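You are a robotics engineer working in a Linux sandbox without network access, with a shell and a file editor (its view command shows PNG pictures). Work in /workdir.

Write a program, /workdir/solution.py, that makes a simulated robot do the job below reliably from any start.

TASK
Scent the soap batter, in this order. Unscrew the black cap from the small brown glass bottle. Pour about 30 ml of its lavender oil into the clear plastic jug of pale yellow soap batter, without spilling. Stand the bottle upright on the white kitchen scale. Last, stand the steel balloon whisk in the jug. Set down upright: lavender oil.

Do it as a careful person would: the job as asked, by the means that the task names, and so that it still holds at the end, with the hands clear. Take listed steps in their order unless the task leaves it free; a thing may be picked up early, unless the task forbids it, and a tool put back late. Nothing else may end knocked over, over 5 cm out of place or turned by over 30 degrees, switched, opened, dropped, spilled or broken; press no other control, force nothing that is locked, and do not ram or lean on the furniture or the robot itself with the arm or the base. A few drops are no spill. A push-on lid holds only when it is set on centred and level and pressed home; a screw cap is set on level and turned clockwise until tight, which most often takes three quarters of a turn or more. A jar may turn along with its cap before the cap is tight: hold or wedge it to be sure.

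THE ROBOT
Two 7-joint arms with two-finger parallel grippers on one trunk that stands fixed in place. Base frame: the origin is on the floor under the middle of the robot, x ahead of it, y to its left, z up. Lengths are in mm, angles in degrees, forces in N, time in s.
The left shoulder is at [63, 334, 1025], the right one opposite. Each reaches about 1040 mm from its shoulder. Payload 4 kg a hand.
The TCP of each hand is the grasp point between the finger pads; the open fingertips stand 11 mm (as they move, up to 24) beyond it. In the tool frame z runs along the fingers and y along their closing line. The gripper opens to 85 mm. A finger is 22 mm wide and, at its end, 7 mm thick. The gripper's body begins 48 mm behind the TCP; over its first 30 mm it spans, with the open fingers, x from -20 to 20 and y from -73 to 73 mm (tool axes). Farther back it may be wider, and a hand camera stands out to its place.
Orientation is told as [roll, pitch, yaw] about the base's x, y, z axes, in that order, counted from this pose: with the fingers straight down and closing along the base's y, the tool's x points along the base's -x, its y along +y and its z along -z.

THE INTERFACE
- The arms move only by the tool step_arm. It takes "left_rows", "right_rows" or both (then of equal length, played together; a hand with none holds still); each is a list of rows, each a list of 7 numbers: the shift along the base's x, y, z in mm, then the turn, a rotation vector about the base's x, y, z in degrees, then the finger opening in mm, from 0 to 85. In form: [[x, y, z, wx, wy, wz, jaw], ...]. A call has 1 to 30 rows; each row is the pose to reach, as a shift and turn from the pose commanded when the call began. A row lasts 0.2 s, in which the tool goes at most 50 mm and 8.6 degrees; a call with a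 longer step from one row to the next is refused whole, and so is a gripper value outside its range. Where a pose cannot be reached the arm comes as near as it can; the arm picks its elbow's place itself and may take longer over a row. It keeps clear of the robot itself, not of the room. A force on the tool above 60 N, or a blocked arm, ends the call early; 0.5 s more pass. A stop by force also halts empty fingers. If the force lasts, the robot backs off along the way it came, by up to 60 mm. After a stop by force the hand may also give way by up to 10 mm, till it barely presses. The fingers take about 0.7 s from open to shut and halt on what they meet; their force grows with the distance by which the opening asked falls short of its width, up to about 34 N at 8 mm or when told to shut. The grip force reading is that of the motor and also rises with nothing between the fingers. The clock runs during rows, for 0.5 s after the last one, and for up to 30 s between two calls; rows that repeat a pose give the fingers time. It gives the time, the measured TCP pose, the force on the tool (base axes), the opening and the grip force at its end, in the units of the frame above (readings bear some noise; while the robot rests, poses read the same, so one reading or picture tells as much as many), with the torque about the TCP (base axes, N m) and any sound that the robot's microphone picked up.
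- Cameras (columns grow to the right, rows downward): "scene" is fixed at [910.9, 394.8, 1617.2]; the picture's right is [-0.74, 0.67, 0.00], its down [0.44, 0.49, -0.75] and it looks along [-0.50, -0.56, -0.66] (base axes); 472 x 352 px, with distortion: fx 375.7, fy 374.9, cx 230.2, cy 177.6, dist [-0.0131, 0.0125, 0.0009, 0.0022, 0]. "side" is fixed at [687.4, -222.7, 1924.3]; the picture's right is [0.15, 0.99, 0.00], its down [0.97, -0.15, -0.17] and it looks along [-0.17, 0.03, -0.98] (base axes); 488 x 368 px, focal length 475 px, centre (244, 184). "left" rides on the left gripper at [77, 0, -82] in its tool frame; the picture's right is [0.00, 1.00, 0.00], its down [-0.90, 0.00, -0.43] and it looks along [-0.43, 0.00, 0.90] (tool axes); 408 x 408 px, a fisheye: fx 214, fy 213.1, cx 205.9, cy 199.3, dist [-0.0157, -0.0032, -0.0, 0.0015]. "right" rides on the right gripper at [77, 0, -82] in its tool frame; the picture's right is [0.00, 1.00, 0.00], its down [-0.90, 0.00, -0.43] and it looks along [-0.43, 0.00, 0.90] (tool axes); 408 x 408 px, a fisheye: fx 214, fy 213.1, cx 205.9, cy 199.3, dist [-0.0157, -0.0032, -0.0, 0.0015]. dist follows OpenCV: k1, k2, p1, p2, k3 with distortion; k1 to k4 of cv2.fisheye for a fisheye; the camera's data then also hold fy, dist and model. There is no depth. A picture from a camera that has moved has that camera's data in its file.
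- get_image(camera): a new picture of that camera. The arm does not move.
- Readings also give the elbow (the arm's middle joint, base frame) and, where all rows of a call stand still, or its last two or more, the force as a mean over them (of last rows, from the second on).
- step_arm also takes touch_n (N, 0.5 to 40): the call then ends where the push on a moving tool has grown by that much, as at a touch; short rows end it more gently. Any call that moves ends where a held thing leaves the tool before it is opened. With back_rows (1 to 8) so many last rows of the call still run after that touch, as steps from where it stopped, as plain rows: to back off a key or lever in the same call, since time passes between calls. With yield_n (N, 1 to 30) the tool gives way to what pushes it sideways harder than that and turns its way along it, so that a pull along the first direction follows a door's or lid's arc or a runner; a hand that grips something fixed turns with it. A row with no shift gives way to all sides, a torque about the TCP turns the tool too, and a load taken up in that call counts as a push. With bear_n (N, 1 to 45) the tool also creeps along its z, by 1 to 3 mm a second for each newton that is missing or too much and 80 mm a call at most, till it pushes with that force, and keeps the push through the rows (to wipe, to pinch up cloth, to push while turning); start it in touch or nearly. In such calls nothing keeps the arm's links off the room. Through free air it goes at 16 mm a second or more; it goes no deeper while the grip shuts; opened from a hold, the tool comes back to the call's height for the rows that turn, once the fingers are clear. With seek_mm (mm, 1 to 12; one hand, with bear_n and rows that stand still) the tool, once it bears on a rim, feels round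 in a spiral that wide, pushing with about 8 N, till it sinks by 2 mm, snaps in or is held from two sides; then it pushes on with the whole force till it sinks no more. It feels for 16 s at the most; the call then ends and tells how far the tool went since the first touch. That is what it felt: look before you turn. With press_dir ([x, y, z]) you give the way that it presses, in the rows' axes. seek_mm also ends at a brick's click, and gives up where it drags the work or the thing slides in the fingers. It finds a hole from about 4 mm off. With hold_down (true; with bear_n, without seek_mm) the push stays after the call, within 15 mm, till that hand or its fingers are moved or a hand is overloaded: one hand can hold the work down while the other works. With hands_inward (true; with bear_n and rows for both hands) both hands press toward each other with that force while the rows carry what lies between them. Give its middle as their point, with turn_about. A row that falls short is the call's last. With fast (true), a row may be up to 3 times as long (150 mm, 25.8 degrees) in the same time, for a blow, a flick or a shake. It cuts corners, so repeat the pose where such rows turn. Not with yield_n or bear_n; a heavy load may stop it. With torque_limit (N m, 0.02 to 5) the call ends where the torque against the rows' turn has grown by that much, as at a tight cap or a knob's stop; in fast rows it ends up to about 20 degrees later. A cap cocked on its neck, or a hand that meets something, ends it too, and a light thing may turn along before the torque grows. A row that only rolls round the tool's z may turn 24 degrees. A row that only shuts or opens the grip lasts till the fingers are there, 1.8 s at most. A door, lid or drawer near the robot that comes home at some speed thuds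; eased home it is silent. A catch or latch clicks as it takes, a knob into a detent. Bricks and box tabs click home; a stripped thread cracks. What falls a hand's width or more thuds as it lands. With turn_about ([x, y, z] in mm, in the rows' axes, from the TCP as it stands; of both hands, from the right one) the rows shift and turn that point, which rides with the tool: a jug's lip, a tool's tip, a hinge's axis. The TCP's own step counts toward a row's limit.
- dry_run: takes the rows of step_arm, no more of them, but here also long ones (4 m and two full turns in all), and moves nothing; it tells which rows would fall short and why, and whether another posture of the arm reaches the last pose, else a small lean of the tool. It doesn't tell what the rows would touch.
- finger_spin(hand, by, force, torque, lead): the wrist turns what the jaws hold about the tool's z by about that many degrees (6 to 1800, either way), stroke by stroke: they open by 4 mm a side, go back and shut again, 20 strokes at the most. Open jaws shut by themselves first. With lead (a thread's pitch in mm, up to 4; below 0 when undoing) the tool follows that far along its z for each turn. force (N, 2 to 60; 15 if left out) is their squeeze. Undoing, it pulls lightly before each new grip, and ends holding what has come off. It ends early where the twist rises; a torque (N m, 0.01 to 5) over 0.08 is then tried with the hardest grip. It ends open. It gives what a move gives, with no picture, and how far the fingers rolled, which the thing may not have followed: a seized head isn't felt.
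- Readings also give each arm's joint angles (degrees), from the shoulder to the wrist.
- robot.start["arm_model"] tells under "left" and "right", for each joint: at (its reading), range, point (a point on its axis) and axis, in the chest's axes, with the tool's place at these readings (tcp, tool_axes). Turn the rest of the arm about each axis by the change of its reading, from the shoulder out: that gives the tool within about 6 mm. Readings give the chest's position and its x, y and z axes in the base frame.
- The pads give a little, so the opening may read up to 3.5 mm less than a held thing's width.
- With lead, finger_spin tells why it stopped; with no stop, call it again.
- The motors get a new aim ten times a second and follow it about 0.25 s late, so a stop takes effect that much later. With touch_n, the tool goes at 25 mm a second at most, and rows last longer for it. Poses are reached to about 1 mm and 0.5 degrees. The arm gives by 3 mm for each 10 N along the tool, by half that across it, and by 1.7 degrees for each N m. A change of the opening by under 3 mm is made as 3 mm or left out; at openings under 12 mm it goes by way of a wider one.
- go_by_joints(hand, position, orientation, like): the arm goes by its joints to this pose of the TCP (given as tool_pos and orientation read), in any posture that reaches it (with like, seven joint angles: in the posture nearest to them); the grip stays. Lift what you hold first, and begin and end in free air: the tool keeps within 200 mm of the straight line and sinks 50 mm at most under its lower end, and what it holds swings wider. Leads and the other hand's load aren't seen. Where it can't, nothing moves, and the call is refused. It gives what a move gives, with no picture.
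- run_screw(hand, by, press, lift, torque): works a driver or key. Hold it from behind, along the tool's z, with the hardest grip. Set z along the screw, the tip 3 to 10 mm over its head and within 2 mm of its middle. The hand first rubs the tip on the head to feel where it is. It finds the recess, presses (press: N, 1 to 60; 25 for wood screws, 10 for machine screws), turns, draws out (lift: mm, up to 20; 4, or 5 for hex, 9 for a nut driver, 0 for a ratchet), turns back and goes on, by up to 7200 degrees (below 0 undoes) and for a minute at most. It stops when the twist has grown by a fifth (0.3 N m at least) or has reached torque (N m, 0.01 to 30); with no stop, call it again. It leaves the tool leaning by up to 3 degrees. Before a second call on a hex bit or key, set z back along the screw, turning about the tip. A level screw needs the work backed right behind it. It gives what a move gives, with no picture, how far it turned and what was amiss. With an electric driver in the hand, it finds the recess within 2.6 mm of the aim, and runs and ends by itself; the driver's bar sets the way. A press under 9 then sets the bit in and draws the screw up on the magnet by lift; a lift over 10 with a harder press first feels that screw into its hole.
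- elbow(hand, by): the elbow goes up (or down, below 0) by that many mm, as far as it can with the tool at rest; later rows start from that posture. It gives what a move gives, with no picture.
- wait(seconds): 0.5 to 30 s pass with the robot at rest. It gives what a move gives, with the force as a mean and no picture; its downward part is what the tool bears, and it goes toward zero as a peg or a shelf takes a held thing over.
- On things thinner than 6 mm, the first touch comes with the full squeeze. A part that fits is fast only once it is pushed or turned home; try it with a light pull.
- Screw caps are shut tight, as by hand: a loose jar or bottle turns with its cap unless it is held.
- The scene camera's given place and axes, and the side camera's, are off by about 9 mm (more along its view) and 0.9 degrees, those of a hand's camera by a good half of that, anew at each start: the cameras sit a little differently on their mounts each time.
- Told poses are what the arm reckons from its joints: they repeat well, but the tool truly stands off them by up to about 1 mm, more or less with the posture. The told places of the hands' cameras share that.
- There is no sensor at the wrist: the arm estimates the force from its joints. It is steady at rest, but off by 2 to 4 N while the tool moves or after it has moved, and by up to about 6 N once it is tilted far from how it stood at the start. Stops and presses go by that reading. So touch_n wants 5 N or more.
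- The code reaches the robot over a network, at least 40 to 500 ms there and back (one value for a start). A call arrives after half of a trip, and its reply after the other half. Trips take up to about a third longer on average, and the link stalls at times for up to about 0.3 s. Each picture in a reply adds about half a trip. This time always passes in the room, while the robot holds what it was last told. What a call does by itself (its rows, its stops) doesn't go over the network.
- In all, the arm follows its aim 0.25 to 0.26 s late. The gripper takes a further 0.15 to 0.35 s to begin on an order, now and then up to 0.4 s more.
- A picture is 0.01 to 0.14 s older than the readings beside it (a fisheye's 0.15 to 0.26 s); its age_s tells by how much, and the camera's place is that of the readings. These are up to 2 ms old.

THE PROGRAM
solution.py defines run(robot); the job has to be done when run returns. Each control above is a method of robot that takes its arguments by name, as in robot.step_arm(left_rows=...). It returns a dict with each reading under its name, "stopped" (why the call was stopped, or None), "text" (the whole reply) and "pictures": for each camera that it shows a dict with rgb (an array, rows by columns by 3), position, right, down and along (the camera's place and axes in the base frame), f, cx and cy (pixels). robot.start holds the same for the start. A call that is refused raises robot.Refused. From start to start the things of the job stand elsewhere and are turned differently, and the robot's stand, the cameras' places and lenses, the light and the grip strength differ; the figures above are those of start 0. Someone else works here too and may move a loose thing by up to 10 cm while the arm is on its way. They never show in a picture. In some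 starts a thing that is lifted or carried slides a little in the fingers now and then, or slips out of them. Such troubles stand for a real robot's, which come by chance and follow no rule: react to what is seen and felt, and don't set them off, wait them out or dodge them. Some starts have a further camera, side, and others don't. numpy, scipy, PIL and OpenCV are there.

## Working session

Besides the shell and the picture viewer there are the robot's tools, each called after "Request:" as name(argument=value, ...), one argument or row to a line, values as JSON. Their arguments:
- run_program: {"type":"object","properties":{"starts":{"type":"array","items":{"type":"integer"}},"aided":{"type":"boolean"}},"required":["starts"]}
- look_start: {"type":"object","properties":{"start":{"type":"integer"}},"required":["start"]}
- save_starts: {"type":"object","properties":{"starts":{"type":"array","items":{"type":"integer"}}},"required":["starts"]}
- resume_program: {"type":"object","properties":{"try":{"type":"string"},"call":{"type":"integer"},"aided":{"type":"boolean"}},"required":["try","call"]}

Start 0 reads:
time: 0.0
left_tool_pos: [363.5, 96.0, 1155.2]
left_orientation: [0.0, 0.0, 0.1]
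left_force: [0.0, 0.0, 0.0]
left_moment: [0.0, 0.0, 0.0]
left_gripper_width: 85.1
left_finger_force: 0.0
left_joint angles: [33.2, 9.8, -5.4, 75.7, 0.9, 94.6, 141.6]
left_elbow: [122.0, 295.8, 1440.0]
right_tool_pos: [280.2, -251.0, 1246.0]
right_orientation: [0.0, 0.0, 0.0]
right_force: [0.0, 0.0, 0.0]
right_moment: [0.0, 0.0, 0.0]
right_gripper_width: 85.1
right_finger_force: 0.0
right_joint angles: [80.6, -14.1, 41.2, 77.9, 10.0, 112.5, 143.6]
right_elbow: [51.1, -428.0, 1434.1]
chest position: [-0.0, 0.1, 1024.9]
chest axes: [[1.0, -0.0002, 0.0], [0.0002, 1.0, 0.0], [0.0, 0.0, 1.0]]
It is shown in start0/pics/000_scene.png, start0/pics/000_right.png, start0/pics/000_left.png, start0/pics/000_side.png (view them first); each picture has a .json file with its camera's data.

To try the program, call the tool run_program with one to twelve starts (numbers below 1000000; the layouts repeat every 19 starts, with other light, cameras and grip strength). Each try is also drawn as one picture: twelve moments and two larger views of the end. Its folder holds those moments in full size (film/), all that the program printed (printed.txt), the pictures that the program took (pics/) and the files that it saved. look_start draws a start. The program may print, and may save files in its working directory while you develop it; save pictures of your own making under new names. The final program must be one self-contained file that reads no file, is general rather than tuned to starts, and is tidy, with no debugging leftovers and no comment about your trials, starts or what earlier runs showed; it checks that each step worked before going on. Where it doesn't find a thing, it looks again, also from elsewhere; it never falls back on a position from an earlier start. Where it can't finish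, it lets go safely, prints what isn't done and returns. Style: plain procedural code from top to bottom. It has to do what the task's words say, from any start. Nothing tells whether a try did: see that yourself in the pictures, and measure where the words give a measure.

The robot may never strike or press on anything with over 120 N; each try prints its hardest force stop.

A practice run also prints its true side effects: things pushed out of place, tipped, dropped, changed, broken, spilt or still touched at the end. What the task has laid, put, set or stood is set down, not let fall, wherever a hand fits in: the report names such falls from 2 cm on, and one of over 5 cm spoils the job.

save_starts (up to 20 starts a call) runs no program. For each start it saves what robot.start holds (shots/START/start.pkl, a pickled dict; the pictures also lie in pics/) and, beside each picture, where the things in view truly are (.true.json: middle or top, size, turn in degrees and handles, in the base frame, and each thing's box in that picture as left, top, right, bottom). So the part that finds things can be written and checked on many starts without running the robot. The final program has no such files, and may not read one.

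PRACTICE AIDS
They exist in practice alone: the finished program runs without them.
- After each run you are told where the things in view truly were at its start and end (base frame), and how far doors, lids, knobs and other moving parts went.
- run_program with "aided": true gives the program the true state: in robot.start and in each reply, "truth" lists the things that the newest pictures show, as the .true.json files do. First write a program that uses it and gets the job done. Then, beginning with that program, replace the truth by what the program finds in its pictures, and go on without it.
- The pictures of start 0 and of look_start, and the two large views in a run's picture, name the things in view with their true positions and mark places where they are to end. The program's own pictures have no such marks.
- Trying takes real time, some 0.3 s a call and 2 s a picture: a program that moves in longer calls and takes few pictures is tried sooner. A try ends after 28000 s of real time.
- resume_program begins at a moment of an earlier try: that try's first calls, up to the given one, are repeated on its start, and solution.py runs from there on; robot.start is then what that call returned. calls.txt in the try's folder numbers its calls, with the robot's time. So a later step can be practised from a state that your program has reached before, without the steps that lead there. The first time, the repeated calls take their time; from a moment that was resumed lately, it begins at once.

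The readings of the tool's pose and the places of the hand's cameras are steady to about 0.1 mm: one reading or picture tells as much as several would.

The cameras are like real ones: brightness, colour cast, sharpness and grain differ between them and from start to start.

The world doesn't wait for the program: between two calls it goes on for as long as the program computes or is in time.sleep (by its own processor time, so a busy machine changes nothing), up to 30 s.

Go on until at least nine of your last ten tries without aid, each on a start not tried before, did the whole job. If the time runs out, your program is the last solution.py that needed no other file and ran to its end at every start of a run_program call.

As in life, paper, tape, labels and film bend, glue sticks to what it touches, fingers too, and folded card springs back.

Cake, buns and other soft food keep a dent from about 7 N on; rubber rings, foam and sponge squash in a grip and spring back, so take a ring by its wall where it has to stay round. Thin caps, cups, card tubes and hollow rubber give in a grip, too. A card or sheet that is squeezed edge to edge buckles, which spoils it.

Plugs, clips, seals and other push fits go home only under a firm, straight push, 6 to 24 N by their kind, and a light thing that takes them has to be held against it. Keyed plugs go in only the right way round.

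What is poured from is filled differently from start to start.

```bash
cd /workdir && ls -laR . | head -50 && for f in start0/pics/*.json; do echo $f; cat $f; echo; done; nproc; free -g; python3 -c "import cv2, scipy, numpy; print(cv2.__version__, scipy.__version__, numpy.__version__)"; pip list 2>/dev/null
```

```text
.:
total 16
drwxr-xr-x  4 agent agent 4096 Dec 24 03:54 .
drwxr-xr-x 22 root  root  4096 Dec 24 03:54 ..
drwxr-xr-x  2 agent agent 4096 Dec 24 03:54 pics
drwxr-xr-x  3 agent agent 4096 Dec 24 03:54 start0

./pics:
total 8
drwxr-xr-x 2 agent agent 4096 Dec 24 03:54 .
drwxr-xr-x 4 agent agent 4096 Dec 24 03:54 ..

./start0:
total 12
drwxr-xr-x 3 agent agent 4096 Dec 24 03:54 .
drwxr-xr-x 4 agent agent 4096 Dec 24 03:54 ..
drwxr-xr-x 2 agent agent 4096 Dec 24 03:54 pics

./start0/pics:
total 992
drwxr-xr-x 2 agent agent   4096 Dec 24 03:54 .
drwxr-xr-x 3 agent agent   4096 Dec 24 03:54 ..
-rw-r--r-- 1 agent agent    262 Jan  1  1970 000_left.json
-rw-r--r-- 1 agent agent 262264 Jan  1  1970 000_left.png
-rw-r--r-- 1 agent agent    270 Jan  1  1970 000_right.json
-rw-r--r-- 1 agent agent 208825 Jan  1  1970 000_right.png
-rw-r--r-- 1 agent agent    273 Jan  1  1970 000_scene.json
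-rw-r--r-- 1 agent agent 234884 Jan  1  1970 000_scene.png
-rw-r--r-- 1 agent agent    196 Jan  1  1970 000_side.json
-rw-r--r-- 1 agent agent 275775 Jan  1  1970 000_side.png
start0/pics/000_left.json
{"position": [287.0, 95.3, 1236.4], "right": [-0.0016, 1.0, 0.002], "down": [0.903, 0.0006, 0.4297], "along": [0.4297, 0.0025, -0.903], "f": 214.0, "cx": 205.9, "cy": 199.3, "fy": 213.1, "dist": [-0.0157, -0.0032, -0.0, 0.0015], "model": "fisheye", "age_s": 0.2}
start0/pics/000_right.json
{"position": [203.0, -250.4, 1328.1], "right": [-0.0006, 1.0, 0.0024], "down": [0.9025, -0.0005, 0.4307], "along": [0.4307, 0.0024, -0.9025], "f": 214.0, "cx": 205.9, "cy": 199.3, "fy": 213.1, "dist": [-0.0157, -0.0032, -0.0, 0.0015], "model": "fisheye", "age_s": 0.216}
start0/pics/000_scene.json
{"position": [910.9, 394.8, 1617.2], "right": [-0.7442, 0.6679, 0.0], "down": [0.4416, 0.492, -0.7503], "along": [-0.5012, -0.5584, -0.6611], "f": 375.7, "cx": 230.2, "cy": 177.6, "fy": 374.9, "dist": [-0.0131, 0.0125, 0.0009, 0.0022, 0], "model": "radial", "age_s": 0.068}
start0/pics/000_side.json
{"position": [687.4, -222.7, 1924.3], "right": [0.1508, 0.9886, 0.0], "down": [0.9736, -0.1485, -0.1736], "along": [-0.1716, 0.0262, -0.9848], "f": 474.9, "cx": 244.0, "cy": 184.0, "age_s": 0.108}
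2
               total        used        free      shared  buff/cache   available
Mem:               3           0           3           0           0           3
Swap:              0           0           0
4.12.0 1.16.1 2.3.5
```

View /workdir/start0/pics/000_scene.png

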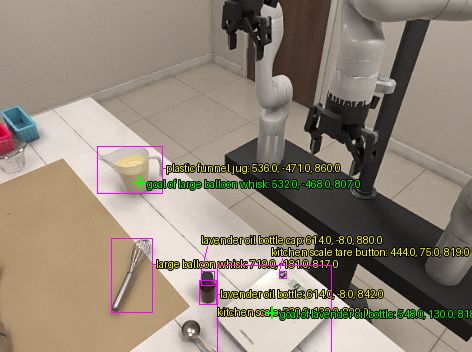

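View /workdir/start0/pics/000_side.png

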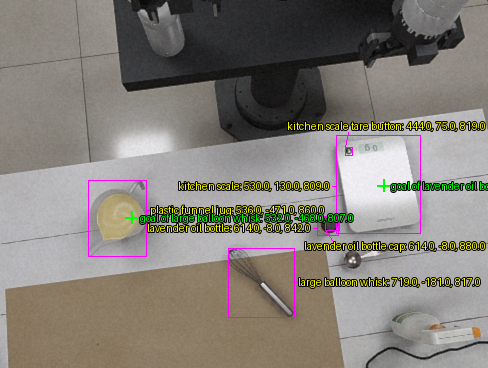

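View /workdir/start0/pics/000_left.png

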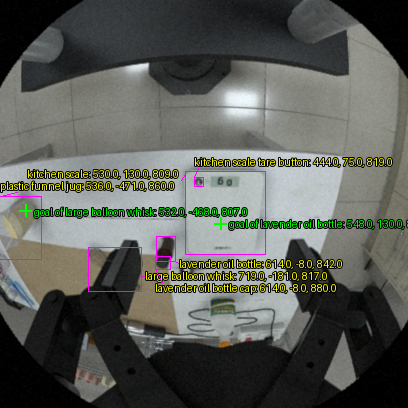

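View /workdir/start0/pics/000_right.png

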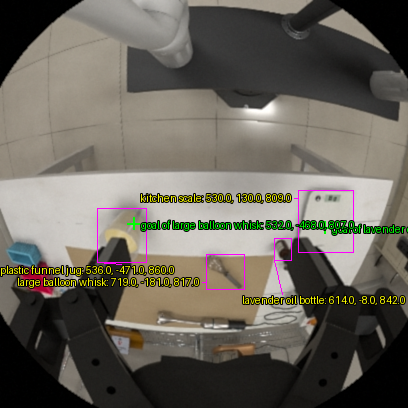

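Request:
save_starts(
  starts=[0,1,2,3,4,5,6,7,8,9,10,11,12,13,14,15,16,17,18,19],
)

```text
shots/0: start.pkl, pics/000_scene.true.json, pics/000_right.true.json, pics/000_left.true.json, pics/000_side.true.json
shots/1: start.pkl, pics/000_scene.true.json, pics/000_right.true.json, pics/000_left.true.json, pics/000_side.true.json
shots/2: start.pkl, pics/000_scene.true.json, pics/000_right.true.json, pics/000_left.true.json, pics/000_side.true.json
shots/3: start.pkl, pics/000_scene.true.json, pics/000_right.true.json, pics/000_left.true.json, pics/000_side.true.json
shots/4: start.pkl, pics/000_scene.true.json, pics/000_right.true.json, pics/000_left.true.json, pics/000_side.true.json
shots/5: start.pkl, pics/000_scene.true.json, pics/000_right.true.json, pics/000_left.true.json, pics/000_side.true.json
shots/6: start.pkl, pics/000_scene.true.json, pics/000_right.true.json, pics/000_left.true.json, pics/000_side.true.json
shots/7: start.pkl, pics/000_scene.true.json, pics/000_right.true.json, pics/000_left.true.json, pics/000_side.true.json
shots/8: start.pkl, pics/000_scene.true.json, pics/000_right.true.json, pics/000_left.true.json, pics/000_side.true.json
shots/9: start.pkl, pics/000_scene.true.json, pics/000_right.true.json, pics/000_left.true.json, pics/000_side.true.json
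shots/10: start.pkl, pics/000_scene.true.json, pics/000_right.true.json, pics/000_left.true.json, pics/000_side.true.json
shots/11: start.pkl, pics/000_scene.true.json, pics/000_right.true.json, pics/000_left.true.json, pics/000_side.true.json
shots/12: start.pkl, pics/000_scene.true.json, pics/000_right.true.json, pics/000_left.true.json, pics/000_side.true.json
shots/13: start.pkl, pics/000_scene.true.json, pics/000_right.true.json, pics/000_left.true.json, pics/000_side.true.json
shots/14: start.pkl, pics/000_scene.true.json, pics/000_right.true.json, pics/000_left.true.json, pics/000_side.true.json
shots/15: start.pkl, pics/000_scene.true.json, pics/000_right.true.json, pics/000_left.true.json, pics/000_side.true.json
shots/16: start.pkl, pics/000_scene.true.json, pics/000_right.true.json, pics/000_left.true.json, pics/000_side.true.json
shots/17: start.pkl, pics/000_scene.true.json, pics/000_right.true.json, pics/000_left.true.json, pics/000_side.true.json
shots/18: start.pkl, pics/000_scene.true.json, pics/000_right.true.json, pics/000_left.true.json, pics/000_side.true.json
shots/19: start.pkl, pics/000_scene.true.json, pics/000_right.true.json, pics/000_left.true.json, pics/000_side.true.json
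```

```bash
cd /workdir && ls shots/0 shots/0/pics; cat shots/0/pics/000_scene.true.json; echo; python3 -c "
import pickle
d=pickle.load(open('shots/0/start.pkl','rb'))
for k,v in d.items():
    if k=='pictures':
        for c,p in v.items(): print(c,{a:(b if a!='rgb' else b.shape) for a,b in p.items()})
    else: print(k,repr(v))
"
```

```text
shots/0:
pics
start.pkl

shots/0/pics:
000_left.json
000_left.png
000_left.true.json
000_right.json
000_right.png
000_right.true.json
000_scene.json
000_scene.png
000_scene.true.json
000_side.json
000_side.png
000_side.true.json
{"time_s": 0.0, "things": [{"name": "lavender oil bottle", "centre": [614.0, -8.0, 842.0], "size": [40.0, 40.0, 85.0], "yaw": -10.0, "tilt": 0, "foot_top_z": [800.0, 885.0], "box": [199, 280, 216, 304]}, {"name": "plastic funnel jug", "centre": [536.0, -471.0, 860.0], "size": [193.0, 107.0, 120.0], "yaw": 142.0, "tilt": 0, "foot_top_z": [800.0, 920.0], "handles": [[465.0, -415.0, 880.0]], "box": [97, 146, 162, 193]}, {"name": "kitchen scale pan", "top": [548.0, 130.0, 818.0], "size": [146.0, 140.0], "yaw": -90.0}, {"name": "large balloon whisk", "centre": [719.0, -181.0, 817.0], "size": [206.0, 46.0, 47.0], "yaw": -144.0, "tilt": 5, "foot_top_z": [785.0, 849.0], "box": [111, 238, 152, 312]}, {"name": "kitchen scale tare button", "centre": [444.0, 75.0, 819.0], "handles": [[444.0, 75.0, 821.0]], "moves": "slides", "axis": [0.0, 0.0, -1.0], "now": -0.0, "shut_open": [0.0, 2.0], "box": [279, 271, 286, 278]}, {"name": "kitchen scale", "centre": [530.0, 130.0, 809.0], "size": [170.0, 220.0, 18.0], "yaw": -90.0, "tilt": 0, "foot_top_z": [800.0, 818.0], "box": [217, 265, 331, 358]}, {"name": "lavender oil bottle cap", "centre": [614.0, -8.0, 880.0], "size": [29.0, 28.0, 15.0], "yaw": -10.0, "tilt": 0, "foot_top_z":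 [873.0, 888.0], "box": [201, 271, 214, 285]}]}
stopped None
text 'time: 0.0\nleft_tool_pos: [363.5, 96.0, 1155.2]\nleft_orientation: [0.0, 0.0, 0.1]\nleft_force: [0.0, 0.0, 0.0]\nleft_moment: [0.0, 0.0, 0.0]\nleft_gripper_width: 85.1\nleft_finger_force: 0.0\nleft_joint angles: [33.2, 9.8, -5.4, 75.7, 0.9, 94.6, 141.6]\nleft_elbow: [122.0, 295.8, 1440.0]\nright_tool_pos: [280.2, -251.0, 1246.0]\nright_orientation: [0.0, 0.0, 0.0]\nright_force: [0.0, 0.0, 0.0]\nright_moment: [0.0, 0.0, 0.0]\nright_gripper_width: 85.1\nright_finger_force: 0.0\nright_joint angles: [80.6, -14.1, 41.2, 77.9, 10.0, 112.5, 143.6]\nright_elbow: [51.1, -428.0, 1434.1]\nchest position: [-0.0, 0.1, 1024.9]\nchest axes: [[1.0, -0.0002, 0.0], [0.0002, 1.0, 0.0], [0.0, 0.0, 1.0]]'
time 0.0
left_tool_pos [363.5, 96.0, 1155.2]
left_orientation [0.0, 0.0, 0.1]
left_force [0.0, 0.0, 0.0]
left_moment [0.0, 0.0, 0.0]
left_gripper_width 85.1
left_finger_force 0.0
left_joint angles [33.2, 9.8, -5.4, 75.7, 0.9, 94.6, 141.6]
left_elbow [122.0, 295.8, 1440.0]
right_tool_pos [280.2, -251.0, 1246.0]
right_orientation [0.0, 0.0, 0.0]
right_force [0.0, 0.0, 0.0]
right_moment [0.0, 0.0, 0.0]
right_gripper_width 85.1
right_finger_force 0.0
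right_joint angles [80.6, -14.1, 41.2, 77.9, 10.0, 112.5, 143.6]
right_elbow [51.1, -428.0, 1434.1]
chest position [-0.0, 0.1, 1024.9]
chest axes [[1.0, -0.0002, 0.0], [0.0002, 1.0, 0.0], [0.0, 0.0, 1.0]]
scene {'position': array([ 910.9,  394.8, 1617.2]), 'right': array([-0.7442,  0.6679,  0.    ]), 'down': array([ 0.4416,  0.492 , -0.7503]), 'along': array([-0.5012, -0.5584, -0.6611]), 'f': 375.7, 'cx': 230.2, 'cy': 177.6, 'fy': 374.9, 'dist': array([-0.0131,  0.0125,  0.0009,  0.0022,  0.    ]), 'model': 'radial', 'age_s': 0.068, 'rgb': (352, 472, 3)}
right {'position': array([ 203. , -250.4, 1328.1]), 'right': array([-6.0e-04,  1.0e+00,  2.4e-03]), 'down': array([ 9.025e-01, -5.000e-04,  4.307e-01]), 'along': array([ 0.4307,  0.0024, -0.9025]), 'f': 214.0, 'cx': 205.9, 'cy': 199.3, 'fy': 213.1, 'dist': array([-0.0157, -0.0032, -0.    ,  0.0015]), 'model': 'fisheye', 'age_s': 0.216, 'rgb': (408, 408, 3)}
left {'position': array([ 287. ,   95.3, 1236.4]), 'right': array([-0.0016,  1.    ,  0.002 ]), 'down': array([9.030e-01, 6.000e-04, 4.297e-01]), 'along': array([ 0.4297,  0.0025, -0.903 ]), 'f': 214.0, 'cx': 205.9, 'cy': 199.3, 'fy': 213.1, 'dist': array([-0.0157, -0.0032, -0.    ,  0.0015]), 'model': 'fisheye', 'age_s': 0.2, 'rgb': (408, 408, 3)}
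side {'position': array([ 687.4, -222.7, 1924.3]), 'right': array([0.1508, 0.9886, 0.    ]), 'down': array([ 0.9736, -0.1485, -0.1736]), 'along': array([-0.1716,  0.0262, -0.9848]), 'f': 474.9, 'cx': 244.0, 'cy': 184.0, 'age_s': 0.108, 'rgb': (368, 488, 3)}
arm_model {'left': {'at': [33.15, 9.75, -5.35, 75.7, 0.89, 94.61, 141.57], 'range': [[-175.0, 175.0], [-126.0, 126.0], [-175.0, 175.0], [2.0, 145.0], [-175.0, 175.0], [-117.0, 117.0], [-175.0, 175.0]], 'point': [[60.0, 330.0, -128.4], [62.9, 334.5, 0.0], [96.3, 320.3, 207.3], [122.2, 295.9, 414.8], [281.1, 161.9, 431.5], [363.8, 96.3, 440.0], [363.6, 96.2, 272.5]], 'axis': [[0.0, 0.0, -1.0], [0.5468, 0.8372, 0.0], [0.1419, -0.0927, 0.9855], [0.6214, 0.7833, -0.0158], [0.7817, -0.6185, 0.0799], [0.6206, 0.7842, -0.0003], [-0.0007, 0.0001, -1.0]], 'slides': [False, False, False, False, False, False, False], 'tcp': [363.5, 96.2, 130.5], 'tool_axes': [[-1.0, -0.0013, 0.0007], [-0.0013, 1.0, 0.0001], [-0.0007, 0.0001, -1.0]]}, 'right': {'at': [80.61, -14.1, 41.23, 77.85, 9.98, 112.51, 143.62], 'range': [[-175.0, 175.0], [-126.0, 126.0], [-175.0, 175.0], [2.0, 145.0], [-175.0, 175.0], [-117.0, 117.0], [-175.0, 175.0]], 'point': [[60.0, -330.0, -128.4], [65.3, -330.9, 0.0], [63.2, -382.5, 204.0], [50.8, -428.3, 409.1], [201.7, -309.3, 490.0], [280.4, -251.1, 530.6], [280.3, -250.9, 363.1]], 'axis': [[0.0, 0.0, 1.0], [-0.9866, 0.1632, 0.0], [0.0398, 0.2404, -0.9699], [-0.6376, 0.7534, 0.1606], [-0.7437, -0.5477, -0.3832], [-0.5932, 0.8051, 0.0005], [0.0, -0.0006, 1.0]], 'slides': [False, False, False, False, False, False, False], 'tcp': [280.3, -250.8, 221.1], 'tool_axes': [[-1.0, 0.0, 0.0], [0.0, 1.0, 0.0006], [0.0, 0.0006, -1.0]]}}
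```

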